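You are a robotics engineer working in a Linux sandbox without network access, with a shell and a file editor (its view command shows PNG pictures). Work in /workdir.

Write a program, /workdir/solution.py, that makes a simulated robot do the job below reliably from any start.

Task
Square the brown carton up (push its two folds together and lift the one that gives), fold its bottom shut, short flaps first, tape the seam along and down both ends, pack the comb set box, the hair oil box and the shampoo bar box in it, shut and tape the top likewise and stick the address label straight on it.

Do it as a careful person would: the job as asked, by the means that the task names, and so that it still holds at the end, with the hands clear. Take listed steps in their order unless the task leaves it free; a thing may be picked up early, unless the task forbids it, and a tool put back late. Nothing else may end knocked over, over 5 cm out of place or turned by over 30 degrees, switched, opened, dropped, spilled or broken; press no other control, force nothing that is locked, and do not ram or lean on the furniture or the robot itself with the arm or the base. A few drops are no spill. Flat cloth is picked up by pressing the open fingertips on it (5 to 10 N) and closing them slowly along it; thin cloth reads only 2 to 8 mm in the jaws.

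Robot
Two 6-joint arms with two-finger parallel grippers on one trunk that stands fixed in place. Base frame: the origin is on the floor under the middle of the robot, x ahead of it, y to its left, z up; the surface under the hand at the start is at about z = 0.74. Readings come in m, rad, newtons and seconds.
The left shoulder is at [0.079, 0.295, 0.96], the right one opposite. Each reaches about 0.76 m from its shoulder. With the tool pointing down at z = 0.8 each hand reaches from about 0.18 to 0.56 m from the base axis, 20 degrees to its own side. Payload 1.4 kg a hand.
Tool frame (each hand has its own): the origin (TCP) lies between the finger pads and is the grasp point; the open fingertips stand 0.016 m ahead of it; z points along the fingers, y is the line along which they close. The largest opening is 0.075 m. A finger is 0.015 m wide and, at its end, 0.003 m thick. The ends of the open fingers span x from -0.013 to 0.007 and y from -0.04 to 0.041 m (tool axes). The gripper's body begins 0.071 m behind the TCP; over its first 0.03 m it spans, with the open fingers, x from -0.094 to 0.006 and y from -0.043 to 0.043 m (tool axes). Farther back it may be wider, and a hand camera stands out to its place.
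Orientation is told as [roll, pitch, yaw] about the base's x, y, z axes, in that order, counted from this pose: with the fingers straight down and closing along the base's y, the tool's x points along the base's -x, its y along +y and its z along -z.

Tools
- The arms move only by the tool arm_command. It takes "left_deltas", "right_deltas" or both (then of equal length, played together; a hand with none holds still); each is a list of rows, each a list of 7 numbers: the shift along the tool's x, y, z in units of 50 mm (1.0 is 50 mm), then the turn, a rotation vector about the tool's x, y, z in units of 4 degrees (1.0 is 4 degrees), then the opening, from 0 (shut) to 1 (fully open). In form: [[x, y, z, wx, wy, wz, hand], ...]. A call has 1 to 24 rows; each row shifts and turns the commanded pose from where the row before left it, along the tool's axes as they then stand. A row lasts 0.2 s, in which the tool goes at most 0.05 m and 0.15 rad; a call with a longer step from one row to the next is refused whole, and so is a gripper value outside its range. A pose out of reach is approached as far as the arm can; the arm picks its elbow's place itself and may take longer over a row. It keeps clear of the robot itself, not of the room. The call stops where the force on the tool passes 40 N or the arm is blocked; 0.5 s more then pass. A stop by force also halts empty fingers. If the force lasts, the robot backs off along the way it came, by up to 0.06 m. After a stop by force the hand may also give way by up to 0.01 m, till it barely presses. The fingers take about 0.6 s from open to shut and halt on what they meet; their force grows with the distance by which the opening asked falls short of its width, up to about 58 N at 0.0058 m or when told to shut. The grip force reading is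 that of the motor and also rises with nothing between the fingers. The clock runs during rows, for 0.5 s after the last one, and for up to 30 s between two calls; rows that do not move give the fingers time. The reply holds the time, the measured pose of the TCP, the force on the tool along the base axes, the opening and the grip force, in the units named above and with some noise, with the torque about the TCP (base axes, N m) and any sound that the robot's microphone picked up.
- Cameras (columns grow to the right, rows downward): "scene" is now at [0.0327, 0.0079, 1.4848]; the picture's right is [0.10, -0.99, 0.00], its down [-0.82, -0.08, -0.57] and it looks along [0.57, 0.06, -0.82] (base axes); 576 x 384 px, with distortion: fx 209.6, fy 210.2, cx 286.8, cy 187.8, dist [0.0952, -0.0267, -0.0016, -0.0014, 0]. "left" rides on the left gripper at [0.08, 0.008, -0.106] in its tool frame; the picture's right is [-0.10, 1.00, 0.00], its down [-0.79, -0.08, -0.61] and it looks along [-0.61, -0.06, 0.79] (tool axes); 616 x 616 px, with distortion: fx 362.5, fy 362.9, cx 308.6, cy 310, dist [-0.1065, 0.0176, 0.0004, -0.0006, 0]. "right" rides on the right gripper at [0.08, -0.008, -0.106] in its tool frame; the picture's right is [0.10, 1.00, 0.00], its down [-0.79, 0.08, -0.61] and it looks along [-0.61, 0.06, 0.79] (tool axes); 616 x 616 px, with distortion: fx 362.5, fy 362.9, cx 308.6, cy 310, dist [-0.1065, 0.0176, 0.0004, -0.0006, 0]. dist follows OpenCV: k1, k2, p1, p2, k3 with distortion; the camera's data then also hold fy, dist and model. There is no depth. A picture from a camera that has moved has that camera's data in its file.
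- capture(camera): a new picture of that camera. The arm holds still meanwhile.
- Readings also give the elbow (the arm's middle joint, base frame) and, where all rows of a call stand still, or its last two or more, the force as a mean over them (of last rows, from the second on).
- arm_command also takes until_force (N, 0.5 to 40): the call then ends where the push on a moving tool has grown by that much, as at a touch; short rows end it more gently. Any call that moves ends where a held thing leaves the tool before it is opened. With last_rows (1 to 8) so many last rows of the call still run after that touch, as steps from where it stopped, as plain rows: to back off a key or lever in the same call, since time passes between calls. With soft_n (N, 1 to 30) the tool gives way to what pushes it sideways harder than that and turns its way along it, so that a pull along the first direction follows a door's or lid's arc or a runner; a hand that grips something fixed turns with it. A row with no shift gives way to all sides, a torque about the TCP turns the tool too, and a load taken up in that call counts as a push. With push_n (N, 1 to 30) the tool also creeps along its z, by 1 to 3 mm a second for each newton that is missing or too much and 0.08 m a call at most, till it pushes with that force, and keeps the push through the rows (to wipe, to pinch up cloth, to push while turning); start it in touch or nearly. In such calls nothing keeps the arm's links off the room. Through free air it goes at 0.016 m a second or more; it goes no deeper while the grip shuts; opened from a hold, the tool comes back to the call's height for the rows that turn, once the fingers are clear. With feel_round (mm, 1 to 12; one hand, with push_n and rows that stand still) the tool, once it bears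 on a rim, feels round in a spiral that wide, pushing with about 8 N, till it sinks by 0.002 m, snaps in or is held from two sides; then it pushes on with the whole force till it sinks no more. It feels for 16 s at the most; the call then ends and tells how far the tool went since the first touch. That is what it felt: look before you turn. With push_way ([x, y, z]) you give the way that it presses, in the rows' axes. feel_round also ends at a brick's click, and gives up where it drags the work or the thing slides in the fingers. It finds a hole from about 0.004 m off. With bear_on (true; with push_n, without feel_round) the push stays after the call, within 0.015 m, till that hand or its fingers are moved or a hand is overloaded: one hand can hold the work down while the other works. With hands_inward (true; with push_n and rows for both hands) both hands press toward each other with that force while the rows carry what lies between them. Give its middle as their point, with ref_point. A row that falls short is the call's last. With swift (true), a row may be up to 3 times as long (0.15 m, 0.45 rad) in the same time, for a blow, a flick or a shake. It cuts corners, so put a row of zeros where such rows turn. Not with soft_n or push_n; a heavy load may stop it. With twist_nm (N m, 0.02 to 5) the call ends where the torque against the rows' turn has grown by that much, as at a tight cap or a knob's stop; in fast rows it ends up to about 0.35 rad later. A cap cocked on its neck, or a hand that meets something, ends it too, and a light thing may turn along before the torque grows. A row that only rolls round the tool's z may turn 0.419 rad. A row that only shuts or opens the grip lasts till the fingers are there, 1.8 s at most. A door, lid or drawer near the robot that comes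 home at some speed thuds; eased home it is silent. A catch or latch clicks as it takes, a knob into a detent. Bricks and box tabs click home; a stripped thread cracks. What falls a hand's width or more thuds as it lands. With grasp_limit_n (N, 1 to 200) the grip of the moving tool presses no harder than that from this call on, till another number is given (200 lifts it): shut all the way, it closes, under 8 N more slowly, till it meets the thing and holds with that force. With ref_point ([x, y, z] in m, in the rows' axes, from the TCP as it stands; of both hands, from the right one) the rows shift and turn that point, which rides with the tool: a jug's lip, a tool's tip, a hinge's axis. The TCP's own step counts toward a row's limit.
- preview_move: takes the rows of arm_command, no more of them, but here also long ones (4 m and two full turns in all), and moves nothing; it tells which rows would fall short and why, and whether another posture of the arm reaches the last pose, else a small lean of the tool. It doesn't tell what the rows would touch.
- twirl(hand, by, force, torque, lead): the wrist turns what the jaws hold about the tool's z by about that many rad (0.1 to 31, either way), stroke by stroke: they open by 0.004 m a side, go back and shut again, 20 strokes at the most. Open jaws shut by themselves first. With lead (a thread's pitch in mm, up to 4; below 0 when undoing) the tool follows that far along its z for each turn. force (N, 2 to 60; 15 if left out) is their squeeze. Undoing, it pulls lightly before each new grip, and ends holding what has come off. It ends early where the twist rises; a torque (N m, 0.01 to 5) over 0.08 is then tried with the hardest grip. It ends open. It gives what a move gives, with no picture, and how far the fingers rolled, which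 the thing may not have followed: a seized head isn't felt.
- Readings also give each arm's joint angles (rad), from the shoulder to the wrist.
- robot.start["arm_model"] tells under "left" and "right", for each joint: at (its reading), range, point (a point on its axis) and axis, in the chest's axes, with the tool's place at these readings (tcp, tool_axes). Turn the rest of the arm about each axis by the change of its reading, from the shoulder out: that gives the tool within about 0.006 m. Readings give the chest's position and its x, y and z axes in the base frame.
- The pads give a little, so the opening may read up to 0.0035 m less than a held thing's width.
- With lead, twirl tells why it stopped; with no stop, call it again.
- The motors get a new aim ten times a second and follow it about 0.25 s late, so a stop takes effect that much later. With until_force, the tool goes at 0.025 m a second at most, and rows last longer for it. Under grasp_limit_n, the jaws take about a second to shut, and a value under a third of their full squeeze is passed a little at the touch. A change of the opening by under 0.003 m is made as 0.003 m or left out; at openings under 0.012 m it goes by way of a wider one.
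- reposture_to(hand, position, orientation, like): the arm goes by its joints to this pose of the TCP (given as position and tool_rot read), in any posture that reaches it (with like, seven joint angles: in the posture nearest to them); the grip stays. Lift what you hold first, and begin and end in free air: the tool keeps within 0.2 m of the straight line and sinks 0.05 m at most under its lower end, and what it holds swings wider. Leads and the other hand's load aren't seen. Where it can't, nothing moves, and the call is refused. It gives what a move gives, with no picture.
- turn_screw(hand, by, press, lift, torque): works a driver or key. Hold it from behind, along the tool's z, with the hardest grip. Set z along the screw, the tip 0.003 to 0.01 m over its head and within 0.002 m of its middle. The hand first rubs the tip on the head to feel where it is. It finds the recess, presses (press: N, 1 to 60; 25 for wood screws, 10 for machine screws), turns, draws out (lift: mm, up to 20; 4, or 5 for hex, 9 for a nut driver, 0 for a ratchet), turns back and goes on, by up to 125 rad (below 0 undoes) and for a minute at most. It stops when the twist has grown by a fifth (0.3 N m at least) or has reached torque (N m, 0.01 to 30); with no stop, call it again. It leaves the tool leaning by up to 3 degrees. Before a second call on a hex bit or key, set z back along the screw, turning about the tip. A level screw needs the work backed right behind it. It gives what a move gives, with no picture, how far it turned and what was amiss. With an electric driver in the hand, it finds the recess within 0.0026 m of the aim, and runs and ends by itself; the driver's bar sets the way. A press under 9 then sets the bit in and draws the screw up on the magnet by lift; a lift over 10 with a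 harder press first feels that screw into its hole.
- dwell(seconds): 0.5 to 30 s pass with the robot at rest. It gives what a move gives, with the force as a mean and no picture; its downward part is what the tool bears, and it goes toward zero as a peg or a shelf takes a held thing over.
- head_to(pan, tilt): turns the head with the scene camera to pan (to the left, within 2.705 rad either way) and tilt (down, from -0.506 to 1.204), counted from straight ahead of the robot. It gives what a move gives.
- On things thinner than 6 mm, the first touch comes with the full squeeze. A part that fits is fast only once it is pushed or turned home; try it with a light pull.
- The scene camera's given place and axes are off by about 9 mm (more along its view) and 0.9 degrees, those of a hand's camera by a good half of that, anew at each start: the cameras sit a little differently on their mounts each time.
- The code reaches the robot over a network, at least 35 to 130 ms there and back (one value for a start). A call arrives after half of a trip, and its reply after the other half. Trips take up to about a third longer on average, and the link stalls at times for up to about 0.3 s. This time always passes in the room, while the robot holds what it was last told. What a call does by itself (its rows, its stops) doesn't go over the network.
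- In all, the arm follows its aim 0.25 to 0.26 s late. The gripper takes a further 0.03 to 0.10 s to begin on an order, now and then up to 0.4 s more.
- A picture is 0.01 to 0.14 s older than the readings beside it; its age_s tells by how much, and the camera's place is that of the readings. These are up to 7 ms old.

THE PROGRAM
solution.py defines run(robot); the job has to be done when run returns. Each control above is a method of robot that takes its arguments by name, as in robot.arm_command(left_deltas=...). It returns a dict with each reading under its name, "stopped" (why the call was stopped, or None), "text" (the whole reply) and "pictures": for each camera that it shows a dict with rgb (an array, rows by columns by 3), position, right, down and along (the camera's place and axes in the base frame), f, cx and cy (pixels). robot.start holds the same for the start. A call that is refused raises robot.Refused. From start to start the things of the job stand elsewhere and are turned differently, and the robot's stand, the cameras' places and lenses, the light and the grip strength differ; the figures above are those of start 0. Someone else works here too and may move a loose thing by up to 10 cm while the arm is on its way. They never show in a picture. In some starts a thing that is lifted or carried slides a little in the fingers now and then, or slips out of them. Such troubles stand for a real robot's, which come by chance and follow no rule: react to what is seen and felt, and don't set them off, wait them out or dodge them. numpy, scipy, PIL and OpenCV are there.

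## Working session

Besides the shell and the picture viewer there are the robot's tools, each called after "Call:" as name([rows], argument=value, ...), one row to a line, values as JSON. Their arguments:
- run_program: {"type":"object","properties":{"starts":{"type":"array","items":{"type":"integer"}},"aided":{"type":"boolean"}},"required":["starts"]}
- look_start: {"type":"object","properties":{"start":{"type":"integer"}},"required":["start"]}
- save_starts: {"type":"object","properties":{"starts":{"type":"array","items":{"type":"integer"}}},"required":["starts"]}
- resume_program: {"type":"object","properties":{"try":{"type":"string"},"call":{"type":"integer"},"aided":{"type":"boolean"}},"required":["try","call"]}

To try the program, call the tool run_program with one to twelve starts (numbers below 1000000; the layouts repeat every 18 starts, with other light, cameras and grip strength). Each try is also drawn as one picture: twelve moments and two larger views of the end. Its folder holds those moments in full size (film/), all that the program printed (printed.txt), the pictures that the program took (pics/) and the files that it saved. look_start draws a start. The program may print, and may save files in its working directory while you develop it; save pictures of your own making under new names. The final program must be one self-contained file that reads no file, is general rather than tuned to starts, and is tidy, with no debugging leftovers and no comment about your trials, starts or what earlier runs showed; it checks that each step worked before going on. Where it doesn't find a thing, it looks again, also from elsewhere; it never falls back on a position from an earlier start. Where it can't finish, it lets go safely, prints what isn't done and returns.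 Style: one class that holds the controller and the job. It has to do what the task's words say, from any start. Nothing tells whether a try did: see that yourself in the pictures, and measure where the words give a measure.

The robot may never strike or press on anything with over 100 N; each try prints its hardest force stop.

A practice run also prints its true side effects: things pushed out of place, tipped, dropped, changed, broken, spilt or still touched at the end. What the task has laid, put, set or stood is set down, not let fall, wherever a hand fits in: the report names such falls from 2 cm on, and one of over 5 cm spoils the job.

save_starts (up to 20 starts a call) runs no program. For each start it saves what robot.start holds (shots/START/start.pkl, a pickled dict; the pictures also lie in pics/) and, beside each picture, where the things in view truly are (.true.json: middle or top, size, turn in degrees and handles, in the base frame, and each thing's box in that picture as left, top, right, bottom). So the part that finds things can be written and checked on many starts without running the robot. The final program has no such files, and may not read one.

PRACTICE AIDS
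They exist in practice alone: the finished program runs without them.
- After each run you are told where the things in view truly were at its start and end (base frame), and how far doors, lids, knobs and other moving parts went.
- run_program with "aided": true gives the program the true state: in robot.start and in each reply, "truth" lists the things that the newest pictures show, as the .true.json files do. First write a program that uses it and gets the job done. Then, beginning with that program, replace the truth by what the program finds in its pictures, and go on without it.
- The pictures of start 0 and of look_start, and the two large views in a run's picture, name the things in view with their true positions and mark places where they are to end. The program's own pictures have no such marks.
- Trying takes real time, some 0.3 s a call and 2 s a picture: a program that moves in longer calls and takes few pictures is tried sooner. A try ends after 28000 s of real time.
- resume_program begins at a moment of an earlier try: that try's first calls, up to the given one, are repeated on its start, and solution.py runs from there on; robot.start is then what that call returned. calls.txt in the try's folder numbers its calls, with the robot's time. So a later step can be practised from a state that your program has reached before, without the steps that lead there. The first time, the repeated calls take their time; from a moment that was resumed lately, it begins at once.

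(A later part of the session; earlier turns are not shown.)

```bash
cd /workdir && cat src/00_head.py src/10_motion.py
```

```text
"""Square up, fold, tape, pack and label a brown carton with two arms.

The robot first calibrates its arms and cameras against each other. It knows each thing as a set of boxes, whose
outline it fits to the pictures. Every step is rehearsed on that model, to choose where and how it can be done.
"""
import contextlib
import copy
import functools
import itertools
import re

import cv2
import numpy as np
from scipy.ndimage import binary_dilation, binary_fill_holes
from scipy.sparse import coo_matrix
from scipy.sparse.csgraph import connected_components
from scipy.spatial.transform import Rotation

X, Y, Z = np.eye(3)
CORNERS = np.array(list(itertools.product((-0.5, 0.5), repeat=3)))
TABLE = 0.74
MAP, CELL = ((-0.15, 1.0), (-0.85, 0.85)), 0.004

# The robot.
HANDS = ("left", "right")
CAMERAS = HANDS + ("scene",)
SIDE = {"left": 1.0, "right": -1.0}
TOOL_DOWN = np.diag([-1.0, 1.0, -1.0])
FULL_OPENING = 0.075
TIP = np.array([-0.002, 0.0, 0.016])
JOINT_LOW = np.array([-2.583, -1.536, 0.035, -1.536, 0.035, -2.059])
JOINT_HIGH = np.array([3.019, 2.059, 3.054, 1.536, 3.107, 2.059])
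JOINT_FLEX = np.array([0, 0.0012, 0, 0.0075, 0.016, 0.016])
JOINT_STIFFNESS = np.array([80.0, 80.0, 80.0, 10.0, 10.0, 10.0])
JOINT_FRICTION = np.array([0.004, 0.010, 0.010, 0.007, 0.007, 0.006])
TRUNK = ((-.07, 0, .828), (.46, .86, .076))
RIGHT_SHOULDER = (0.06, -0.3)

# Balls (x, y, z, radius) that fill the arm: a finger, from its pad; the hand, in the tool's frame; the wrist motor.
FINGER_BALLS = np.array([(-.002, .003, .011, .005), (-.008, .007, -.008, .008), (-.030, .007, -.016, .007),
                         (-.006, .011, -.032, .012), (-.055, .012, -.038, .011), (-.005, .014, -.058, .015),
                         (-.045, .014, -.060, .016), (-.080, .014, -.060, .016)])
HAND_BALLS = np.array([(-.062, 0, -.104, .038), (-.026, 0, -.104, .038), (-.044, 0, -.125, .036),
                       (-.044, 0, -.170, .034), (.035, 0, -.122, .012), (.083, 0, -.118, .021)])
WRIST_BALLS = np.array([(.045, 0, .031), (.080, 0, .033), (.050, .045, .032)])

# How far the true robot may differ from its readings: joint offsets, arm base, camera shift and camera turn.
ARM_SPREAD = [0.01, 0.012, 0.015, 0.04, 0.03, 0.04] + [0.015] * 3 + [0.004, 0.004, 0.008] + [0.006] * 3
ERROR_SPREAD = np.array(ARM_SPREAD * 2 + [0.007, 0.007, 0.012] + [0.01] * 3)

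# Joint angles (degrees, the same for both arms) that show the table from all sides, high above the things on it.
REST = (0, -17, 103, 79, 90, 0)
SURVEY = ((12, -36, 154, 27, 67, 59), (-13, -39, 124, 66, 40, 66), (14, 2, 118, 36, 86, 109),
          (30, -13, 88, 72, 75, 79), (23, 24, 95, 54, 87, 64), (42, -8, 117, 60, 106, 30),
          (25, 25, 88, 62, 88, 1), (39, -6, 146, -12, 101, -86), (6, 11, 108, 44, 76, -60),
          (22, 25, 87, 64, 89, -87), (17, 13, 86, 51, 77, -90), (20, -24, 97, 72, 95, -67))

# Places of the left wrist (the right one's are mirrored) from which the hands watch the work.
LOOKOUTS = ((0.22, 0.32, 1.2), (0.33, 0.22, 1.27), (0.30, 0.36, 1.12))

# Colours as (log red/green, log blue/green), counted from the table's.
COLOURS = {"table": [(0, 0)], "grey": [(-.05, .17)], "brown": [(.165, -.16)], "pink": [(.2, .21)],
           "orange": [(.29, -.42), (.37, -.7), (.42, -1.0)], "yellow": [(.12, -.55), (.19, -.9), (.26, -1.3)],
           "teal": [(-.35, .15), (-.8, .17)], "red": [(.7, .05), (1.1, .03)]}
LOOKS = {"carton": ("brown",), "comb set box": ("teal",), "hair oil box": ("orange",), "shampoo bar box": ("pink",),
         "label": ("white",), "gun": ("red", "pink")}

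# The things. The carton's length lies along its seam; its flaps count near, left, far, right.
LENGTH, WIDTH, HEIGHT, FLAP, BOARD = 0.240, 0.170, 0.101, 0.0845, 0.004
ANGLES = {"corner": 6, "near": 7, "left": 8, "far": 9, "right": 10}
BOXES = {"comb set box": (.048, .150, .026), "hair oil box": (.042, .125, .040), "shampoo bar box": (.054, .078, .032)}
LABEL = (.114, .076, .001)
FEEDER = ((.026, 0, -.0378), (.118, .120, .0745))
HUB, ROLLER, HANDLE, GRIP = np.array([(.039, .009, .0555), (.142, -.053, .029), (-.085, -.018, .0325), (-.06, -.018, .022)])
GUN_BALLS = np.array([(x, y, z, .013) for x, y in ((.142, -.053), (.125, -.03)) for z in (.012, .042)]
                     + [(.038 + .03 * np.cos(a), .008 + .03 * np.sin(a), .027, .028) for a in np.arange(6) * np.pi / 3]
                     + [(x, -.018, .029, .016) for x in (-.05, -.08, -.11, -.14)])
ON_TABLE = np.array([.01, .01, 0, 0, 0, 5])
LEAFLET = (.420, .285, 18)
GUN_WEIGHT, GUN_CENTRE, GUN_HEIGHT, HANDLE_END = 4.2, np.array([.03, -.005, .027]), 0.057, 0.065

# The job. A crease springs back to a part of the angle at which it was held; boxes go to the far wall (1), the near
# wall (-1) or between the two; the fingertips reach so deep below a box's top.
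SPRING, CLAMP, TAPING_GRIP = 0.675, 5.0, (180, -15)
WALL = {"comb set box": 1, "hair oil box": -1, "shampoo bar box": 0}
DEPTH = {"comb set box": 0.017, "hair oil box": 0.017, "shampoo bar box": 0.012}
ENDS, TILT = (0, 180), (0, -25, 25)
BOX_GRIP = {"along": (0, -0.015, 0.015), "lean": (16, 6, 24), "tilt": (0, -15, 15)}
MOST_STRAIN, TRIES = 8.0, 5
STANDING = ("upside down", "upright")
STATIONS = {"squaring": (0.47, -0.04, 0), "upside down": (0.42, -0.06, 12),
            "taping": (0.415, -0.075, 48), "turning": (0.41, -0.05, 5), "packing": (0.42, -0.04, 5),
            "upright": (0.45, -0.135, 6), "gun": (0.38, -0.53, 45), "flipping": (0.41, -0.42, 185),
            "aside": (0.42, 0.42, 0)}
ASKEW = np.array([0.06, 0.12, 14]) / 45
CHANGING = ("aim", "opening", "push", "load", "carried", "working_point", "held", "grasp", "things", "stance", "touched",
            "gun_home")


def unit(v):
    v = np.asarray(v, float)
    return v / np.linalg.norm(v)


def rot(axis, degrees):
    return cv2.Rodrigues(unit(axis) * np.radians(degrees))[0]


def pose(position=(0, 0, 0), rotation=np.eye(3)):
    frame = np.eye(4)
    frame[:3, :3] = rotation
    frame[:3, 3] = position
    return frame


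def on_table(x, y, yaw):
    return pose((x, y, TABLE), rot(Z, yaw))


def yaw_of(frame):
    return np.degrees(np.arctan2(frame[1, 0], frame[0, 0]))


def wrapped(degrees, period=360):
    return (degrees + period / 2) % period - period / 2


def inverse(frame):
    return pose(-frame[:3, :3].T @ frame[:3, 3], frame[:3, :3].T)


def apply(frame, points):
    return np.asarray(points, float) @ frame[:3, :3].T + frame[:3, 3]


def shifted(frame, shift):
    return pose(frame[:3, 3] + np.asarray(shift, float), frame[:3, :3])


def turn_between(a, b):
    """Rotation vector, in the axes of frame a, that turns it into frame b."""
    return Rotation.from_matrix(a[:3, :3].T @ b[:3, :3]).as_rotvec()


def blend(a, b, t):
    return pose(a[:3, 3] + t * (b[:3, 3] - a[:3, 3]), a[:3, :3] @ cv2.Rodrigues(turn_between(a, b) * t)[0])


def tool_axes(fingers, camera_side):
    """Tool rotation with z along `fingers` and x (the camera's side) towards `camera_side`."""
    z = unit(fingers)
    x = unit(np.asarray(camera_side, float) - z * np.dot(z, camera_side))
    return np.column_stack([x, np.cross(z, x), z])


def down(yaw=0.0, lean=0.0):
    """Fingers down, turned by yaw, their tips leaning away from the camera's side by lean (degrees)."""
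    return rot(Z, yaw) @ rot(Y, -lean) @ TOOL_DOWN


def tip_at(point, rotation):
    """Tool pose that puts the fingertips at a point."""
    return pose(np.asarray(point, float) - rotation @ TIP, rotation)


def touch(frame, point, rotation, force=(0, 0, 0), finger=0):
    """Waypoint with the fingertips at a point of a frame, exerting a force; finger ±1 means one open finger's tip."""
    return frame @ tip_at(point, rotation) @ pose(-0.0385 * finger * Y), frame[:3, :3] @ force


def solids(boxes):
    """Frames and sizes of a list of boxes, as two arrays."""
    return np.array([b[0] for b in boxes]).reshape(-1, 4, 4), np.array([b[1] for b in boxes], float).reshape(-1, 3)


def distances(points, frames, sizes):
    """Distance of each point from each box (negative inside)."""
    beyond = np.abs(np.einsum("mji,nmj->nmi", frames[:, :3, :3], points[:, None] - frames[:, :3, 3])) - sizes / 2
    return np.linalg.norm(np.maximum(beyond, 0), axis=2) + np.minimum(beyond.max(axis=2), 0)


def first_hit(origin, lines, frames, sizes):
    """How far each line runs from its origin before it meets one of the boxes."""
    start = np.einsum("mji,...mj->...mi", frames[:, :3, :3], origin[..., None, :] - frames[:, :3, 3])
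    along = (lines @ frames[:, :3, :3]).transpose(1, 0, 2) + 1e-12
    a, b = (-sizes / 2 - start) / along, (sizes / 2 - start) / along
    enter, leave = np.minimum(a, b).max(2), np.maximum(a, b).min(2)
    return np.where((enter <= leave) & (enter > 0), enter, np.inf).min(1, initial=np.inf)


def edge_points(sizes, step):
    """Points along the edges of boxes: the box of each, its place in that box and the edge's direction."""
    found = []
    for index, size in enumerate(sizes):
        for axis in np.flatnonzero(size > 0.008):
            count = int(size[axis] / step) + 1
            grid = [(np.arange(count) + 0.5) / count - 0.5 if i == axis else (-0.5, 0.5) for i in range(3)]
            found += [(index, *(size * p), axis) for p in itertools.product(*grid)]
    found = np.array(found)
    return found[:, 0].astype(int), found[:, 1:4], np.eye(3)[found[:, 4].astype(int)]


def placed(frames, points):
    """Each point moved by its own frame."""
    return np.einsum("nij,nj->ni", frames[:, :3, :3], points) + frames[:, :3, 3]


def newton_step(residuals, x, nudge=1e-4):
    """One Gauss-Newton step towards the least squares of a function."""
    here = residuals(x)
    slopes = np.column_stack([(residuals(x + nudge * e) - here) / nudge for e in np.eye(len(x))])
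    return -np.linalg.solve(slopes.T @ slopes, slopes.T @ here)


def minimise(cost, start, low, high, enough=-np.inf, finest=0.03):
    """Pattern search within bounds; cost(x, best) may give up as soon as it is past the best so far."""
    chance, x, best, stride = np.random.default_rng(0), start, cost(start, np.inf), 0.32
    while stride > finest and best > enough:
        before, axes = best, np.eye(len(x))
        for way in np.vstack([axes, -axes, chance.normal(size=(2 * len(x), len(x))) / 2]):
            trial = np.clip(x + stride * (high - low) * way, low, high)
            value = cost(trial, best) if best > enough and np.any(trial != x) else best
            if value < best:
                x, best = trial, value
        if before - best < 0.02 * abs(before) + 0.01:
            stride /= 2
    return x, best


class Failed(Exception):
    """A step of the job could not be done."""


class CartonPacker:
    def __init__(self, robot):
        self.robot = robot
        self.state = robot.start
        self.chest = np.array(self.state["chest position"], float)
        self.command = {h: self.reading(h) for h in HANDS}
        self.aim = dict(self.command)
        self.opening = {h: self.width(h) for h in HANDS}
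        self.push = {h: np.zeros(3) for h in HANDS}
        self.drag = {h: np.zeros(6) for h in HANDS}
        self.errors = self.split_errors(np.zeros(len(ERROR_SPREAD)))
        self.mount = {h: inverse(self.command[h]) @ self.given_frame(self.state["pictures"][h]) for h in HANDS}
        self.table_colour = {}
        self.working_point = {h: TIP for h in HANDS}
        self.load = {h: (0.0, TIP) for h in HANDS}
        self.carried = {h: np.zeros((0, 4)) for h in HANDS}
        self.things = {}
        self.colours = dict(LOOKS)
        self.fixtures = {}
        self.table_corner = None
        self.stance = "lying"
        self.held = {h: None for h in HANDS}
        self.grasp = {h: np.eye(4) for h in HANDS}
        self.gun_home = None
        self.sounds, self.lost = "", None
        self.creased = set()
        self.last_seen = {}
        self.leeway, self.astray = 0.012, set()
        self.touched = ()
        self.rehearsing = False
        self.strains, self.tolerated = {}, np.inf

    # ------------------------------------------------------------------ kinematics

    def reading(self, hand):
        turn = Rotation.from_euler("xyz", self.state[hand + "_tool_rot"]).as_matrix()
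        return pose(self.state[hand + "_position"], turn @ TOOL_DOWN)

    def force(self, hand):
        return np.array(self.state[hand + "_contact_force"], float)

    def width(self, hand):
        return self.state[hand + "_gripper_width"]

    def links(self, hand, q):
        """Tool pose for joint angles, with a point and the axis of every joint."""
        side = SIDE[hand]
        offsets = ((0.06, 0.3 * side, 0), (0.02, 0, 0), (0, 0, 0.264), (-0.06, 0, 0.245), (0, 0, -0.074), (0, 0, 0))
        local_axes = (-side * Z, Y, Y, Y, side * X, side * Z)
        point, turn, points, axes = self.chest, np.eye(3), [], []
        for offset, axis, angle in zip(offsets, local_axes, q - (0, 0, 0, np.pi, np.pi / 2, 0)):
            point = point + turn @ offset
            points.append(point)
            axes.append(turn @ axis)
            turn = turn @ cv2.Rodrigues(axis * angle)[0]
        turn = turn @ TOOL_DOWN
        return pose(point + turn @ (0.044, 0, 0.1663), turn), np.array(points), np.array(axes)

    def joints_for(self, hand, frame):
        """Joint angles for a tool pose and their least distance from a limit (negative: out of reach)."""
        side = SIDE[hand]
        wrist = apply(frame, (-0.044, 0, -0.1663)) - self.chest - (0.06, 0.3 * side, 0)
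        azimuth = np.arctan2(wrist[1], wrist[0])
        c, s = np.cos(azimuth), np.sin(azimuth)
        m = np.array([[c, s, 0], [-s, c, 0], [0, 0, 1]]) @ frame[:3, :3] @ TOOL_DOWN
        pitch = np.pi + np.arctan2(m[0, 2], m[2, 2])
        if pitch > 1.7 * np.pi:
            pitch -= 2 * np.pi
        sway = -np.arcsin(np.clip(m[1, 2], -1, 1))
        roll = np.arctan2(m[1, 0], m[1, 1])
        out = np.hypot(wrist[0], wrist[1]) - 0.02 - 0.074 * np.sin(pitch)
        up = wrist[2] - 0.074 * np.cos(pitch)
        upper, fore = 0.264, np.hypot(0.245, 0.06)
        cosine = (out ** 2 + up ** 2 - upper ** 2 - fore ** 2) / (2 * upper * fore)
        bend = np.arccos(np.clip(cosine, -1, 1))
        shoulder = np.arctan2(out, up) - np.arctan2(fore * np.sin(bend), upper + fore * np.cos(bend))
        elbow = bend + np.arctan2(0.06, 0.245)
        q = np.array([-side * azimuth, shoulder, elbow, pitch - shoulder - elbow, np.pi / 2 + side * sway, side * roll])
        margin = min(np.min(q - JOINT_LOW), np.min(JOINT_HIGH - q), 1.2 * (0.985 - cosine), 4 * (0.985 - cosine))
        return q, margin

    def torques(self, hand, q, *loads):
        """Joint torques from forces, each given with its point of attack in the tool's frame."""
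        frame, points, axes = self.links(hand, q)
        return np.sum(axes * sum(np.cross(apply(frame, at) - points, force) for force, at in loads), axis=1)

    def sag(self, hand, q):
        """How far the weight of the hand and its load bends each joint beyond its reading."""
        weight, centre = self.load[hand]
        return JOINT_FLEX * self.torques(hand, q, (-11.0 * Z, (-0.04, 0, -0.13)), (-weight * Z, centre))

    def true_pose(self, hand, q, errors=None):
        errors = self.errors[hand] if errors is None else errors
        return shifted(self.links(hand, q + errors[:6] + self.sag(hand, q))[0], errors[6:9])

    def motor_angles(self, hand, frame):
        """Joint readings at which the tool truly has this pose."""
        q = self.joints_for(hand, shifted(frame, -self.errors[hand][6:9]))[0]
        return q - self.errors[hand][:6] - self.sag(hand, q)

    def tool(self, hand):
        return self.true_pose(hand, self.joints_for(hand, self.reading(hand))[0])

    def reach(self, hand, frames):
        """The least margin to the joints' limits over these tool poses."""
        worst = np.inf
        for frame in frames:
            q, margin = self.joints_for(hand, shifted(frame, -self.errors[hand][6:9]))
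            q = q - self.errors[hand][:6]
            worst = min(worst, margin, np.min(q - JOINT_LOW), np.min(JOINT_HIGH - q))
        return worst

    def balls(self, hand, frame, opening, loaded=True):
        """Centres and radii of balls that fill an arm, from the fingertips to the upper arm."""
        q = self.joints_for(hand, frame)[0]
        _, points, axes = self.links(hand, q)
        finger = FINGER_BALLS + (0, max(opening, self.size(self.held[hand])[0]) / 2, 0, 0)
        on_tool = np.vstack([finger, finger * (1, -1, 1, 1), HAND_BALLS] + [self.carried[hand]] * loaded)
        shoulder, elbow, fore, wrist = points[1:5]
        motor = wrist + np.outer(WRIST_BALLS[:, 0], SIDE[hand] * axes[4]) + np.outer(WRIST_BALLS[:, 1], unit(fore - wrist))
        arm = np.vstack([np.linspace(fore, elbow, 6), np.linspace(elbow, shoulder, 6)[1:4]])
        radii = np.r_[on_tool[:, 3], WRIST_BALLS[:, 2], .042, .032, .03, .032, .04, .045, .04, .04, .04]
        return np.vstack([apply(frame, on_tool[:, :3]), motor, arm]), radii

    def body_gap(self, hand, frame, arm):
        """Spare room between an arm's balls and the trunk, the head's column and the arm's own foot.

        The robot also minds that room itself, at the pose that it takes itself to have.
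        """
        def gap(centres, radii):
            trunk = distances(centres, *solids([(pose(TRUNK[0]), TRUNK[1])]))[:, 0]
            column = np.hypot(centres[:, 0] + 0.04, centres[:, 1]) - 0.025
            from_foot = centres - (0.06, 0.3 * SIDE[hand], 0.965)
            foot = np.linalg.norm(np.c_[from_foot[:, :2], np.maximum(from_foot[:, 2], 0)], axis=1) - 0.055
            return np.min((np.minimum.reduce([trunk, column, foot]) - radii)[:-8])

        if gap(*arm) > 0.06:
            return gap(*arm) - self.leeway
        centres, radii = self.balls(hand, self.commanded(hand, frame), self.opening[hand], False)
        return min(gap(*arm), gap(centres, radii + self.leeway - 0.009 * (np.arange(len(radii)) < 2 * len(FINGER_BALLS))))

    @staticmethod
    def gap_between(one, other):
        return np.min(np.linalg.norm(one[0][:, None] - other[0], axis=2) - one[1][:, None] - other[1])

    # ------------------------------------------------------------------ motion

    def call(self, name, **arguments):
        if self.rehearsing:
            return self.state
        try:
            reply = getattr(self.robot, name)(**arguments)
        except self.robot.Refused as refusal:
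            raise Failed(f"the robot refused a call ({refusal})") from None
        self.sounds += "".join(line for line in reply["text"].splitlines() if line.startswith("heard"))
        if "time_s" in reply:
            self.state = reply
        return reply

    def check(self, condition, complaint):
        if not (condition or self.rehearsing):
            raise Failed(complaint)

    def wait(self, seconds):
        self.call("dwell", seconds=seconds)

    def grip(self, hand, opening, force=200):
        """Work the fingers alone, and wait till they are there."""
        self.opening[hand] = opening
        self.send({hand + "_deltas": [[0] * 6 + [opening / FULL_OPENING]], "grasp_limit_n": force})

    def both(self, path, speed=1.0):
        """Move both hands, each along the path that a function gives for its side."""
        self.move(path(SIDE["left"]), path(SIDE["right"]), speed)

    def move(self, left=None, right=None, speed=1.0):
        """Lead the hands through waypoints.

        A waypoint is a tool pose, an opening (m), a force for the fingertips to exert (N), or a tuple of these.
        """
        paths = {h: p if isinstance(p, list) else [p] for h, p in zip(HANDS, (left, right)) if p is not None}
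        rows = {h: [] for h in paths}
        at = {h: (self.opening[h], self.push[h], self.aim[h]) for h in paths}
        for i in range(max(map(len, paths.values()))):
            goals, count = {h: list(at[h]) for h in paths}, 1
            for h, path in paths.items():
                entry = path[min(i, len(path) - 1)]
                for part in entry if isinstance(entry, tuple) else (entry,):
                    goals[h][np.ndim(part)] = part
                size = max(np.linalg.norm(goals[h][2][:3, 3] - at[h][2][:3, 3]) / 0.035,
                           np.linalg.norm(turn_between(at[h][2], goals[h][2])) / 0.11)
                size += np.linalg.norm(goals[h][1] - at[h][1]) / 6
                count = max(count, int(np.ceil(size / (2.5 if self.rehearsing else speed) - 1e-6)))
            for h in paths:
                for t in np.arange(1, count + 1) / count:
                    rows[h].append((goals[h][0], at[h][1] + t * (goals[h][1] - at[h][1]), blend(at[h][2], goals[h][2], t)))
            at = goals
        (self.judge if self.rehearsing else self.play)(rows)

    def play(self, rows):
        """Send rows of (opening, force, pose)."""
        for first in range(0, len(next(iter(rows.values()))), 24):
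            deltas, sent = {h + "_deltas": [] for h in rows}, {h: [] for h in rows}
            for h, listed in rows.items():
                before = self.motor_angles(h, self.aim[h])
                for self.opening[h], self.push[h], self.aim[h] in listed[first:first + 24]:
                    q = self.motor_angles(h, self.aim[h])
                    self.drag[h] = np.clip(self.drag[h] + 2 * (q - before), -JOINT_FRICTION, JOINT_FRICTION)
                    deltas[h + "_deltas"].append(self.row(h, q))
                    sent[h].append((self.opening[h], self.push[h], self.command[h]))
                    before = q
            self.send(deltas, sent)

    def send(self, deltas, sent=None):
        """Make a call of rows. Where it is cut short, work out from what was sent how the robot is now commanded."""
        reply = self.call("arm_command", **deltas)
        why = reply["stopped"] or "".join(re.findall(".*out of reach.*", reply["text"]))
        if not why:
            return
        row = re.search(r"row (\d+)", why)
        for h in sent if sent and row else ():
            self.opening[h], self.push[h], self.command[h] = sent[h][min(int(row[1]), len(sent[h])) - 1]
        for h in HANDS:
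            if reply["stopped"]:
                self.command[h], self.push[h], self.astray = self.reading(h), np.zeros(3), set()
            elif f"{h} hand" in why:
                self.command[h] = self.links(h, self.pushing(h, self.joints_for(h, self.reading(h))[0]))[0]
                self.astray.add(h)
            if reply["stopped"] or h + "_deltas" in deltas:
                self.aim[h], self.drag[h] = self.tool(h), np.zeros(6)
        self.leeway += 0.002 * ("would meet" in why)
        raise Failed(f"the arms were stopped ({why.split(';')[0]})")

    def pushing(self, hand, q):
        """The joint angles to command, for the soft joints to bear the load and exert the force at these."""
        weight, centre = self.load[hand]
        return q + self.torques(hand, q, (self.push[hand], self.working_point[hand]), (weight * Z, centre)) / JOINT_STIFFNESS

    def row(self, hand, q):
        """The row that commands these joint readings, with allowance for friction and for the force to exert."""
        q = self.pushing(hand, q) + self.drag[hand]
        frame = self.links(hand, np.clip(q, JOINT_LOW + 0.002, JOINT_HIGH - 0.002))[0]
        shift = apply(inverse(self.command[hand]), frame[:3, 3])
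        turn = turn_between(self.command[hand], frame)
        part = 1 / max(1.0, np.linalg.norm(shift) / 0.049, np.linalg.norm(turn) / 0.148)
        self.command[hand] = blend(self.command[hand], frame, part)
        opening = np.clip(self.opening[hand] / FULL_OPENING, 0, 1)
        return [float(v) for v in (*(part * shift / 0.05), *(part * np.degrees(turn) / 4), opening)]

    def commanded(self, hand, frame):
        """The pose that the robot takes itself to be told, for the tool to have this one."""
        return self.links(hand, self.pushing(hand, self.motor_angles(hand, frame)))[0]

    def follow(self, hand, path, slack, complaint, speed=1.0):
        """Lead a hand through waypoints, as long as it keeps up with them."""
        for waypoint in path:
            self.move(**{hand: waypoint}, speed=speed)
            self.check(np.linalg.norm(self.miss(hand)) < slack, complaint)

    def miss(self, hand):
        """Where the working point is, counted from where it is meant to be."""
        if self.rehearsing:
            return np.zeros(3)
        return apply(self.tool(hand), self.working_point[hand]) - apply(self.aim[hand], self.working_point[hand])

    def settle(self, *hands, tolerance=0.0012):
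        """In free air, take up what the joints' friction has left of the last motion."""
        for _ in range(4):
            off = [h for h in hands if np.linalg.norm(self.miss(h)) > tolerance]
            if not off:
                return
            deltas = {}
            for h in off:
                wanted = self.motor_angles(h, self.aim[h])
                lag = wanted - self.joints_for(h, self.reading(h))[0]
                self.drag[h] = np.clip(self.drag[h] + lag, -JOINT_FRICTION - 0.03, JOINT_FRICTION + 0.03)
                deltas[h + "_deltas"] = [self.row(h, wanted)]
            self.send(deltas)
```

Call:
run_program(starts=[222,223,224,225,226,227,228,229,230,231,232,233], aided=false)

```text
start 222: the program ran to its end; ended at 1476 s after 981 calls; force stops 0; side effects: none; picture: runs/106_start222/film.png
truly, at the start (base frame, m): brown carton middle [0.488, 0.012, 0.742], turned -82.0 degrees; comb set box middle [0.367, 0.275, 0.753], turned 96.0 degrees; brown carton inside top [0.444, 0.006, 0.828], turned -82.0 degrees; hair oil box middle [0.482, 0.245, 0.76], turned -81.0 degrees; shampoo bar box middle [0.56, 0.229, 0.756], turned -95.0 degrees; address label middle [0.661, 0.267, 0.815], turned -104.0 degrees; brown carton front bottom flap middle [0.395, -0.001, 0.742], turned to 0.0 degrees (shut 90.0, open 0.0); brown carton left bottom flap middle [0.394, 0.034, 0.749], turned to 0.0 degrees (shut 90.0, open 0.0); brown carton back bottom flap middle [0.419, -0.169, 0.752], turned to 0.0 degrees (shut 90.0, open 0.0); brown carton right bottom flap middle [0.428, -0.204, 0.745], turned to -0.0 degrees (shut 90.0, open 0.0); brown carton left wall middle [0.483, 0.047, 0.749], turned to 2.0 degrees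 (shut 90.0, open 0.0); brown carton back wall middle [0.512, -0.156, 0.752], turned to 178.0 degrees (shut 90.0, open 0.0); brown carton left top flap middle [0.572, 0.06, 0.749], turned to 0.0 degrees (shut 90.0, open 0.0); brown carton front top flap middle [0.581, 0.025, 0.742], turned to 0.0 degrees (shut 90.0, open 0.0); brown carton back top flap middle [0.605, -0.143, 0.752], turned to 0.0 degrees (shut 90.0, open 0.0); label feeder middle [0.686, 0.261, 0.777], turned -104.0 degrees
truly, at the end (base frame, m): brown carton middle [0.486, -0.01, 0.792], turned -41.0 degrees; address label middle [0.452, -0.05, 0.845], turned -131.0 degrees; brown carton back top flap middle [0.406, -0.113, 0.843], turned to 90.2 degrees (shut 90.0, open 0.0); brown carton back wall middle [0.378, -0.146, 0.792], turned to 92.3 degrees (shut 90.0, open 0.0); brown carton left top flap middle [0.373, -0.025, 0.835], turned to 95.9 degrees (shut 90.0, open 0.0); brown carton right top flap middle [0.49, -0.131, 0.839], turned to 90.0 degrees (shut 90.0, open 0.0); brown carton left wall middle [0.34, 0.002, 0.792], turned to 87.7 degrees (shut 90.0, open 0.0); brown carton front top flap middle [0.458, -0.043, 0.843], turned to 90.3 degrees (shut 90.0, open 0.0); brown carton back bottom flap middle [0.406, -0.113, 0.742], turned to 90.0 degrees (shut 90.0, open 0.0); brown carton right wall middle [0.524, -0.158, 0.792], turned to 87.7 degrees (shut 90.0, open 0.0); red tape gun middle [0.505, -0.373, 0.769], turned 11.0 degrees
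truly, parts that move: brown carton front bottom flap turns from 90 (shut) to 0 (open) degrees: 0 at the start, -1.2 to 90.6 on the way, 90 at the end; brown carton left bottom flap turns from 90 (shut) to 0 (open) degrees: 0 at the start, -0.3 to 161.6 on the way, 89.7 at the end; brown carton back bottom flap turns from 90 (shut) to 0 (open) degrees: 0 at the start, -10.1 to 90.4 on the way, 90 at the end; brown carton right bottom flap turns from 90 (shut) to 0 (open) degrees: -0 at the start, -0.2 to 159.1 on the way, 89.7 at the end; brown carton left wall turns from 90 (shut) to 0 (open) degrees: 2 at the start, 2 to 135 on the way, 87.7 at the end; brown carton back wall turns from 90 (shut) to 0 (open) degrees: 178 at the start, 45 to 178 on the way, 92.3 at the end; brown carton left top flap turns from 90 (shut) to 0 (open) degrees: 0 at the start, -0.6 to 158.6 on the way, 95.9 at the end; brown carton front top flap turns from 90 (shut) to 0 (open) degrees: 0 at the start, -7.5 to 90.3 on the way, 90.3 at the end
The carton is packed, taped and labelled.

start 223: the program ran to its end; ended at 1639 s after 1054 calls; force stops 0; side effects: none; picture: runs/106_start223/film.png
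truly, at the start (base frame, m): brown carton middle [0.488, -0.05, 0.742], turned -95.0 degrees; comb set box middle [0.385, 0.272, 0.753], turned 90.0 degrees; brown carton inside top [0.443, -0.046, 0.828], turned -95.0 degrees; hair oil box middle [0.479, 0.207, 0.76], turned -88.0 degrees; shampoo bar box middle [0.558, 0.168, 0.756], turned -73.0 degrees; address label middle [0.649, 0.185, 0.815], turned -90.0 degrees; brown carton front bottom flap middle [0.394, -0.043, 0.742], turned to 0.0 degrees (shut 90.0, open 0.0); brown carton left bottom flap middle [0.401, -0.008, 0.749], turned to 0.0 degrees (shut 90.0, open 0.0); brown carton back bottom flap middle [0.381, -0.212, 0.752], turned to 0.0 degrees (shut 90.0, open 0.0); brown carton left wall middle [0.491, -0.015, 0.749], turned to 2.0 degrees (shut 90.0, open 0.0); brown carton back wall middle [0.474, -0.219, 0.752], turned to 178.0 degrees (shut 90.0, open 0.0); brown carton left top flap middle [0.58, -0.022, 0.749], turned to 0.0 degrees (shut 90.0, open 0.0); brown carton front top flap middle [0.581, -0.057, 0.742], turned to 0.0 degrees (shut 90.0, open 0.0); brown carton back top flap middle [0.568, -0.227, 0.752], turned to 0.0 degrees (shut 90.0, open 0.0); label feeder middle [0.675, 0.185, 0.777], turned -90.0 degrees
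truly, at the end (base frame, m): brown carton middle [0.489, -0.015, 0.792], turned -43.0 degrees; address label middle [0.457, -0.059, 0.845], turned -134.0 degrees; brown carton back top flap middle [0.404, -0.115, 0.843], turned to 90.2 degrees (shut 90.0, open 0.0); brown carton back wall middle [0.375, -0.146, 0.792], turned to 92.3 degrees (shut 90.0, open 0.0); brown carton left top flap middle [0.375, -0.026, 0.834], turned to 96.5 degrees (shut 90.0, open 0.0); brown carton right top flap middle [0.488, -0.136, 0.839], turned to 90.0 degrees (shut 90.0, open 0.0); brown carton left wall middle [0.343, 0.002, 0.792], turned to 87.7 degrees (shut 90.0, open 0.0); brown carton front top flap middle [0.459, -0.047, 0.843], turned to 90.3 degrees (shut 90.0, open 0.0); brown carton back bottom flap middle [0.404, -0.115, 0.742], turned to 90.0 degrees (shut 90.0, open 0.0); brown carton right wall middle [0.521, -0.164, 0.792], turned to 87.7 degrees (shut 90.0, open 0.0); red tape gun middle [0.524, -0.427, 0.769], turned -6.0 degrees
truly, parts that move: brown carton front bottom flap turns from 90 (shut) to 0 (open) degrees: 0 at the start, 0 to 90.6 on the way, 90 at the end; brown carton left bottom flap turns from 90 (shut) to 0 (open) degrees: 0 at the start, -0.9 to 161.5 on the way, 89.7 at the end; brown carton back bottom flap turns from 90 (shut) to 0 (open) degrees: 0 at the start, -9.9 to 90.4 on the way, 90 at the end; brown carton left wall turns from 90 (shut) to 0 (open) degrees: 2 at the start, 2 to 134.3 on the way, 87.7 at the end; brown carton back wall turns from 90 (shut) to 0 (open) degrees: 178 at the start, 45.7 to 178 on the way, 92.3 at the end; brown carton left top flap turns from 90 (shut) to 0 (open) degrees: 0 at the start, 0 to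 159.6 on the way, 96.5 at the end; brown carton front top flap turns from 90 (shut) to 0 (open) degrees: 0 at the start, -0.4 to 90.3 on the way, 90.3 at the end; brown carton back top flap turns from 90 (shut) to 0 (open) degrees: 0 at the start, 0 to 90.3 on the way, 90.2 at the end
Trouble in trying to bend the left flap: the left flap jams.
The carton is packed, taped and labelled.

start 224: the program ran to its end; ended at 1851 s after 1133 calls; force stops 1, the hardest at 40 N; side effects: none; picture: runs/106_start224/film.png
truly, at the start (base frame, m): brown carton middle [0.366, 0.101, 0.742], turned -86.0 degrees; comb set box middle [0.261, 0.355, 0.753], turned 88.0 degrees; brown carton inside top [0.322, 0.098, 0.828], turned -86.0 degrees; hair oil box middle [0.337, 0.308, 0.76], turned -93.0 degrees; shampoo bar box middle [0.424, 0.287, 0.756], turned -92.0 degrees; address label middle [0.506, 0.295, 0.815], turned -88.0 degrees; brown carton back bottom flap middle [0.285, -0.075, 0.752], turned to 0.0 degrees (shut 90.0, open 0.0); brown carton front bottom flap middle [0.273, 0.094, 0.742], turned to 0.0 degrees (shut 90.0, open 0.0); brown carton left bottom flap middle [0.274, 0.13, 0.749], turned to 0.0 degrees (shut 90.0, open 0.0); brown carton back wall middle [0.378, -0.068, 0.752], turned to 178.0 degrees (shut 90.0, open 0.0); brown carton left wall middle [0.364, 0.136, 0.749], turned to 2.0 degrees (shut 90.0, open 0.0); brown carton back top flap middle [0.472, -0.061, 0.752], turned to 0.0 degrees (shut 90.0, open 0.0); brown carton front top flap middle [0.46, 0.108, 0.742], turned to 0.0 degrees (shut 90.0, open 0.0); brown carton left top flap middle [0.453, 0.143, 0.749], turned to 0.0 degrees (shut 90.0, open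 0.0); label feeder middle [0.532, 0.296, 0.777], turned -88.0 degrees; red tape gun middle [0.388, -0.332, 0.769], turned -16.0 degrees
truly, at the end (base frame, m): brown carton middle [0.479, -0.011, 0.792], turned -42.0 degrees; address label middle [0.448, -0.053, 0.845], turned -132.0 degrees; brown carton back top flap middle [0.397, -0.113, 0.843], turned to 90.2 degrees (shut 90.0, open 0.0); brown carton back wall middle [0.368, -0.145, 0.792], turned to 92.2 degrees (shut 90.0, open 0.0); red tape gun middle [0.381, -0.329, 0.769], turned -15.0 degrees; brown carton left top flap middle [0.366, -0.024, 0.834], turned to 96.5 degrees (shut 90.0, open 0.0); brown carton right top flap middle [0.481, -0.132, 0.839], turned to 90.0 degrees (shut 90.0, open 0.0); brown carton left wall middle [0.333, 0.003, 0.792], turned to 87.8 degrees (shut 90.0, open 0.0); brown carton front top flap middle [0.45, -0.044, 0.843], turned to 90.3 degrees (shut 90.0, open 0.0); brown carton back bottom flap middle [0.397, -0.113, 0.742], turned to 90.0 degrees (shut 90.0, open 0.0); brown carton right wall middle [0.514, -0.16, 0.792], turned to 87.8 degrees (shut 90.0, open 0.0); label feeder middle [0.532, 0.296, 0.777], turned -88.0 degrees
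truly, parts that move: brown carton back bottom flap turns from 90 (shut) to 0 (open) degrees: 0 at the start, -10.4 to 90.4 on the way, 90 at the end; brown carton front bottom flap turns from 90 (shut) to 0 (open) degrees: 0 at the start, -1.5 to 90.6 on the way, 90.3 at the end; brown carton left bottom flap turns from 90 (shut) to 0 (open) degrees: 0 at the start, 0 to 163.3 on the way, 89.7 at the end; brown carton back wall turns from 90 (shut) to 0 (open) degrees: 178 at the start, 47.5 to 178 on the way, 92.2 at the end; brown carton left wall turns from 90 (shut) to 0 (open) degrees: 2 at the start, 2 to 132.5 on the way, 87.8 at the end; brown carton back top flap turns from 90 (shut) to 0 (open) degrees: 0 at the start, 0 to 90.3 on the way, 90.2 at the end; brown carton front top flap turns from 90 (shut) to 0 (open) degrees: 0 at the start, -9.6 to 90.3 on the way, 90.3 at the end; brown carton left top flap turns from 90 (shut) to 0 (open) degrees: 0 at the start, 0 to 159.6 on the way, 96.5 at the end
Trouble in trying to tape the seam: the arms were stopped (stopped in row 3 (right hand): the force on the tool passed its limit at 40 N (the readings are from after the stop)).
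Trouble in trying to pack the comb set box: the arms were stopped (stopped in row 4 (left hand): the held thing left the tool).
Trouble in trying to pack the shampoo bar box: the shampoo bar box has been moved.
Trouble in trying to tape the seam: the arms were stopped (stopped in row 6 (right hand): the held thing left the tool).
The carton is packed, taped and labelled.

start 225: the program ran to its end; ended at 1573 s after 1002 calls; force stops 0; side effects: none; picture: runs/106_start225/film.png
truly, at the start (base frame, m): brown carton middle [0.423, -0.051, 0.742], turned -85.0 degrees; comb set box middle [0.279, 0.196, 0.753], turned -68.0 degrees; brown carton inside top [0.379, -0.055, 0.828], turned -85.0 degrees; hair oil box middle [0.377, 0.177, 0.76], turned -82.0 degrees; shampoo bar box middle [0.463, 0.181, 0.756], turned 74.0 degrees; address label middle [0.563, 0.205, 0.815], turned -105.0 degrees; brown carton left bottom flap middle [0.33, -0.024, 0.749], turned to 0.0 degrees (shut 90.0, open 0.0); brown carton front bottom flap middle [0.33, -0.06, 0.742], turned to 0.0 degrees (shut 90.0, open 0.0); brown carton left wall middle [0.42, -0.016, 0.749], turned to 2.0 degrees (shut 90.0, open 0.0); brown carton back bottom flap middle [0.346, -0.229, 0.752], turned to 0.0 degrees (shut 90.0, open 0.0); label feeder middle [0.589, 0.198, 0.777], turned -105.0 degrees; brown carton back wall middle [0.439, -0.22, 0.752], turned to 178.0 degrees (shut 90.0, open 0.0); brown carton left top flap middle [0.509, -0.008, 0.749], turned to 0.0 degrees (shut 90.0, open 0.0); brown carton front top flap middle [0.517, -0.042, 0.742], turned to 0.0 degrees (shut 90.0, open 0.0); brown carton back top flap middle [0.532, -0.211, 0.752], turned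 to 0.0 degrees (shut 90.0, open 0.0); red tape gun middle [0.446, -0.415, 0.769], turned 14.0 degrees
truly, at the end (base frame, m): brown carton middle [0.476, -0.002, 0.792], turned -41.0 degrees; address label middle [0.442, -0.047, 0.845], turned -132.0 degrees; brown carton back top flap middle [0.395, -0.104, 0.843], turned to 90.2 degrees (shut 90.0, open 0.0); brown carton back wall middle [0.367, -0.137, 0.792], turned to 92.3 degrees (shut 90.0, open 0.0); brown carton left top flap middle [0.363, -0.016, 0.835], turned to 95.3 degrees (shut 90.0, open 0.0); brown carton right top flap middle [0.48, -0.123, 0.839], turned to 90.0 degrees (shut 90.0, open 0.0); brown carton left wall middle [0.33, 0.011, 0.792], turned to 87.7 degrees (shut 90.0, open 0.0); brown carton front top flap middle [0.448, -0.035, 0.843], turned to 90.3 degrees (shut 90.0, open 0.0); brown carton back bottom flap middle [0.395, -0.104, 0.742], turned to 90.0 degrees (shut 90.0, open 0.0); brown carton right wall middle [0.513, -0.15, 0.792], turned to 87.7 degrees (shut 90.0, open 0.0); red tape gun middle [0.443, -0.414, 0.769], turned 14.0 degrees
truly, parts that move: brown carton left bottom flap turns from 90 (shut) to 0 (open) degrees: 0 at the start, -0.8 to 161.9 on the way, 89.7 at the end; brown carton front bottom flap turns from 90 (shut) to 0 (open) degrees: 0 at the start, -1.5 to 90.6 on the way, 90 at the end; brown carton left wall turns from 90 (shut) to 0 (open) degrees: 2 at the start, 2 to 132.8 on the way, 87.7 at the end; brown carton back bottom flap turns from 90 (shut) to 0 (open) degrees: 0 at the start, -10.6 to 90.4 on the way, 90 at the end; brown carton back wall turns from 90 (shut) to 0 (open) degrees: 178 at the start, 47.2 to 178 on the way, 92.3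 at the end; brown carton left top flap turns from 90 (shut) to 0 (open) degrees: 0 at the start, -1.4 to 157.7 on the way, 95.3 at the end; brown carton front top flap turns from 90 (shut) to 0 (open) degrees: 0 at the start, -4.5 to 90.3 on the way, 90.3 at the end; brown carton back top flap turns from 90 (shut) to 0 (open) degrees: 0 at the start, -0.6 to 90.3 on the way, 90.2 at the end
The carton is packed, taped and labelled.

start 226: the program ran to its end; ended at 872 s after 405 calls; force stops 0; side effects: none; picture: runs/106_start226/film.png
truly, at the start (base frame, m): brown carton middle [0.337, -0.001, 0.742], turned -95.0 degrees; comb set box middle [0.232, 0.249, 0.753], turned 87.0 degrees; brown carton inside top [0.293, 0.003, 0.828], turned -95.0 degrees; hair oil box middle [0.345, 0.321, 0.76], turned 55.0 degrees; shampoo bar box middle [0.377, 0.18, 0.756], turned -90.0 degrees; address label middle [0.501, 0.229, 0.815], turned -91.0 degrees; brown carton front bottom flap middle [0.244, 0.007, 0.742], turned to 0.0 degrees (shut 90.0, open 0.0); brown carton left bottom flap middle [0.251, 0.042, 0.749], turned to 0.0 degrees (shut 90.0, open 0.0); brown carton left wall middle [0.34, 0.034, 0.749], turned to 2.0 degrees (shut 90.0, open 0.0); brown carton back bottom flap middle [0.229, -0.162, 0.752], turned to 0.0 degrees (shut 90.0, open 0.0); brown carton back wall middle [0.323, -0.17, 0.752], turned to 178.0 degrees (shut 90.0, open 0.0); brown carton left top flap middle [0.43, 0.026, 0.749], turned to 0.0 degrees (shut 90.0, open 0.0); brown carton front top flap middle [0.431, -0.009, 0.742], turned to 0.0 degrees (shut 90.0, open 0.0); brown carton back top flap middle [0.416, -0.178, 0.752], turned to 0.0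 degrees (shut 90.0, open 0.0); label feeder middle [0.527, 0.229, 0.777], turned -91.0 degrees; red tape gun middle [0.386, -0.396, 0.769], turned 28.0 degrees
truly, at the end (base frame, m): brown carton middle [0.461, -0.016, 0.742], turned -91.0 degrees; comb set box middle [0.232, 0.249, 0.753], turned 87.0 degrees; brown carton inside top [0.417, -0.015, 0.829], turned -91.0 degrees; hair oil box middle [0.345, 0.321, 0.76], turned 55.0 degrees; shampoo bar box middle [0.377, 0.18, 0.756], turned -90.0 degrees; address label middle [0.501, 0.229, 0.815], turned -91.0 degrees; brown carton right bottom flap middle [0.367, -0.219, 0.745], turned to -0.6 degrees (shut 90.0, open 0.0); brown carton back bottom flap middle [0.364, -0.184, 0.751], turned to 0.9 degrees (shut 90.0, open 0.0); red tape gun middle [0.387, -0.401, 0.769], turned 28.0 degrees; brown carton right wall middle [0.457, -0.221, 0.745], turned to 2.0 degrees (shut 90.0, open 0.0); brown carton back wall middle [0.458, -0.186, 0.752], turned to 178.0 degrees (shut 90.0, open 0.0); brown carton left bottom flap middle [0.372, 0.021, 0.75], turned to -0.7 degrees (shut 90.0, open 0.0); label feeder middle [0.527, 0.229, 0.777], turned -91.0 degrees; brown carton front bottom flap middle [0.367, -0.014, 0.743], turned to 0.7 degrees (shut 90.0, open 0.0); brown carton left wall middle [0.462, 0.019, 0.749], turned to 2.0 degrees (shut 90.0, open 0.0); brown carton back top flap middle [0.552, -0.188, 0.752], turned to -0.5 degrees (shut 90.0, open 0.0)
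truly, parts that move: brown carton front bottom flap turns from 90 (shut) to 0 (open) degrees: 0 at the start, -0.1 to 2.1 on the way, 0.7 at the end; brown carton left bottom flap turns from 90 (shut) to 0 (open) degrees: 0 at the start, -1.6 to 0.3 on the way, -0.7 at the end; brown carton left wall turns from 90 (shut) to 0 (open) degrees: 2 at the start, 2 to 3.6 on the way, 2 at the end; brown carton back bottom flap turns from 90 (shut) to 0 (open) degrees: 0 at the start, 0 to 1.3 on the way, 0.9 at the end; brown carton back wall turns from 90 (shut) to 0 (open) degrees: 178 at the start, 176.4 to 178 on the way, 178 at the end; brown carton left top flap turns from 90 (shut) to 0 (open) degrees: 0 at the start, -1 to 0 on the way, -0.7 at the end; brown carton front top flap turns from 90 (shut) to 0 (open) degrees: 0 at the start, 0 to 1 on the way, 1 at the end; brown carton back top flap turns from 90 (shut) to 0 (open) degrees: 0 at the start, -1.1 to 0 on the way, -0.5 at the end
Giving up: could not square the carton up.
Not done: square the carton up; stand it on its top; fold its bottom shut; tape its bottom; turn it over; pack the comb set box; pack the hair oil box; pack the shampoo bar box; fold its top shut; tape its top; put the gun back; stick the label on straight.

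start 227: the program ran to its end; ended at 1571 s after 1033 calls; force stops 0; side effects: none; picture: runs/106_start227/film.png
truly, at the start (base frame, m): brown carton middle [0.366, -0.063, 0.742], turned -100.0 degrees; comb set box middle [0.239, 0.234, 0.753], turned 81.0 degrees; brown carton inside top [0.322, -0.056, 0.828], turned -100.0 degrees; hair oil box middle [0.326, 0.175, 0.76], turned -91.0 degrees; shampoo bar box middle [0.409, 0.174, 0.756], turned -89.0 degrees; address label middle [0.511, 0.208, 0.815], turned -112.0 degrees; brown carton front bottom flap middle [0.274, -0.047, 0.742], turned to 0.0 degrees (shut 90.0, open 0.0); brown carton left wall middle [0.372, -0.029, 0.749], turned to 2.0 degrees (shut 90.0, open 0.0); brown carton left bottom flap middle [0.283, -0.013, 0.749], turned to 0.0 degrees (shut 90.0, open 0.0); brown carton back wall middle [0.337, -0.231, 0.752], turned to 178.0 degrees (shut 90.0, open 0.0); brown carton back bottom flap middle [0.244, -0.215, 0.752], turned to 0.0 degrees (shut 90.0, open 0.0); brown carton left top flap middle [0.461, -0.044, 0.749], turned to 0.0 degrees (shut 90.0, open 0.0); brown carton front top flap middle [0.458, -0.08, 0.742], turned to 0.0 degrees (shut 90.0, open 0.0); brown carton back top flap middle [0.429, -0.247, 0.752], turned to 0.0 degrees (shut 90.0, open 0.0); label feeder middle [0.535, 0.198, 0.777], turned -112.0 degrees; red tape gun middle [0.378, -0.432, 0.769], turned 7.0 degrees
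truly, at the end (base frame, m): brown carton middle [0.477, -0.009, 0.792], turned -42.0 degrees; address label middle [0.441, -0.054, 0.845], turned -132.0 degrees; brown carton back top flap middle [0.395, -0.111, 0.843], turned to 90.2 degrees (shut 90.0, open 0.0); brown carton back wall middle [0.366, -0.143, 0.792], turned to 92.3 degrees (shut 90.0, open 0.0); brown carton left top flap middle [0.364, -0.022, 0.834], turned to 96.8 degrees (shut 90.0, open 0.0); brown carton right top flap middle [0.479, -0.129, 0.839], turned to 90.0 degrees (shut 90.0, open 0.0); brown carton left wall middle [0.33, 0.005, 0.792], turned to 87.7 degrees (shut 90.0, open 0.0); brown carton front top flap middle [0.448, -0.041, 0.843], turned to 90.3 degrees (shut 90.0, open 0.0); red tape gun middle [0.379, -0.431, 0.769], turned 7.0 degrees; brown carton back bottom flap middle [0.395, -0.111, 0.742], turned to 90.0 degrees (shut 90.0, open 0.0); brown carton right wall middle [0.513, -0.157, 0.792], turned to 87.7 degrees (shut 90.0, open 0.0); label feeder middle [0.535, 0.199, 0.777], turned -113.0 degrees
truly, parts that move: brown carton front bottom flap turns from 90 (shut) to 0 (open) degrees: 0 at the start, 0 to 90.6 on the way, 90 at the end; brown carton left wall turns from 90 (shut) to 0 (open) degrees: 2 at the start, 2 to 133.3 on the way, 87.7 at the end; brown carton left bottom flap turns from 90 (shut) to 0 (open) degrees: 0 at the start, -0.2 to 160.5 on the way, 90.6 at the end; brown carton back wall turns from 90 (shut) to 0 (open) degrees: 178 at the start, 46.7 to 178 on the way, 92.3 at the end; brown carton back bottom flap turns from 90 (shut) to 0 (open) degrees: 0 at the start, -10.2 to 90.4 on the way, 90 at the end; brown carton left top flap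 turns from 90 (shut) to 0 (open) degrees: 0 at the start, -1.6 to 160 on the way, 96.8 at the end; brown carton front top flap turns from 90 (shut) to 0 (open) degrees: 0 at the start, -3.8 to 90.3 on the way, 90.3 at the end; brown carton back top flap turns from 90 (shut) to 0 (open) degrees: 0 at the start, 0 to 90.3 on the way, 90.2 at the end
Trouble in trying to pack the hair oil box: the arms were stopped (stopped in row 4 (left hand): the held thing left the tool).
Trouble in trying to pack the shampoo bar box: the shampoo bar box has been moved.
The carton is packed, taped and labelled.

start 228: the program ran to its end; ended at 1493 s after 997 calls; force stops 0; side effects: none; picture: runs/106_start228/film.png
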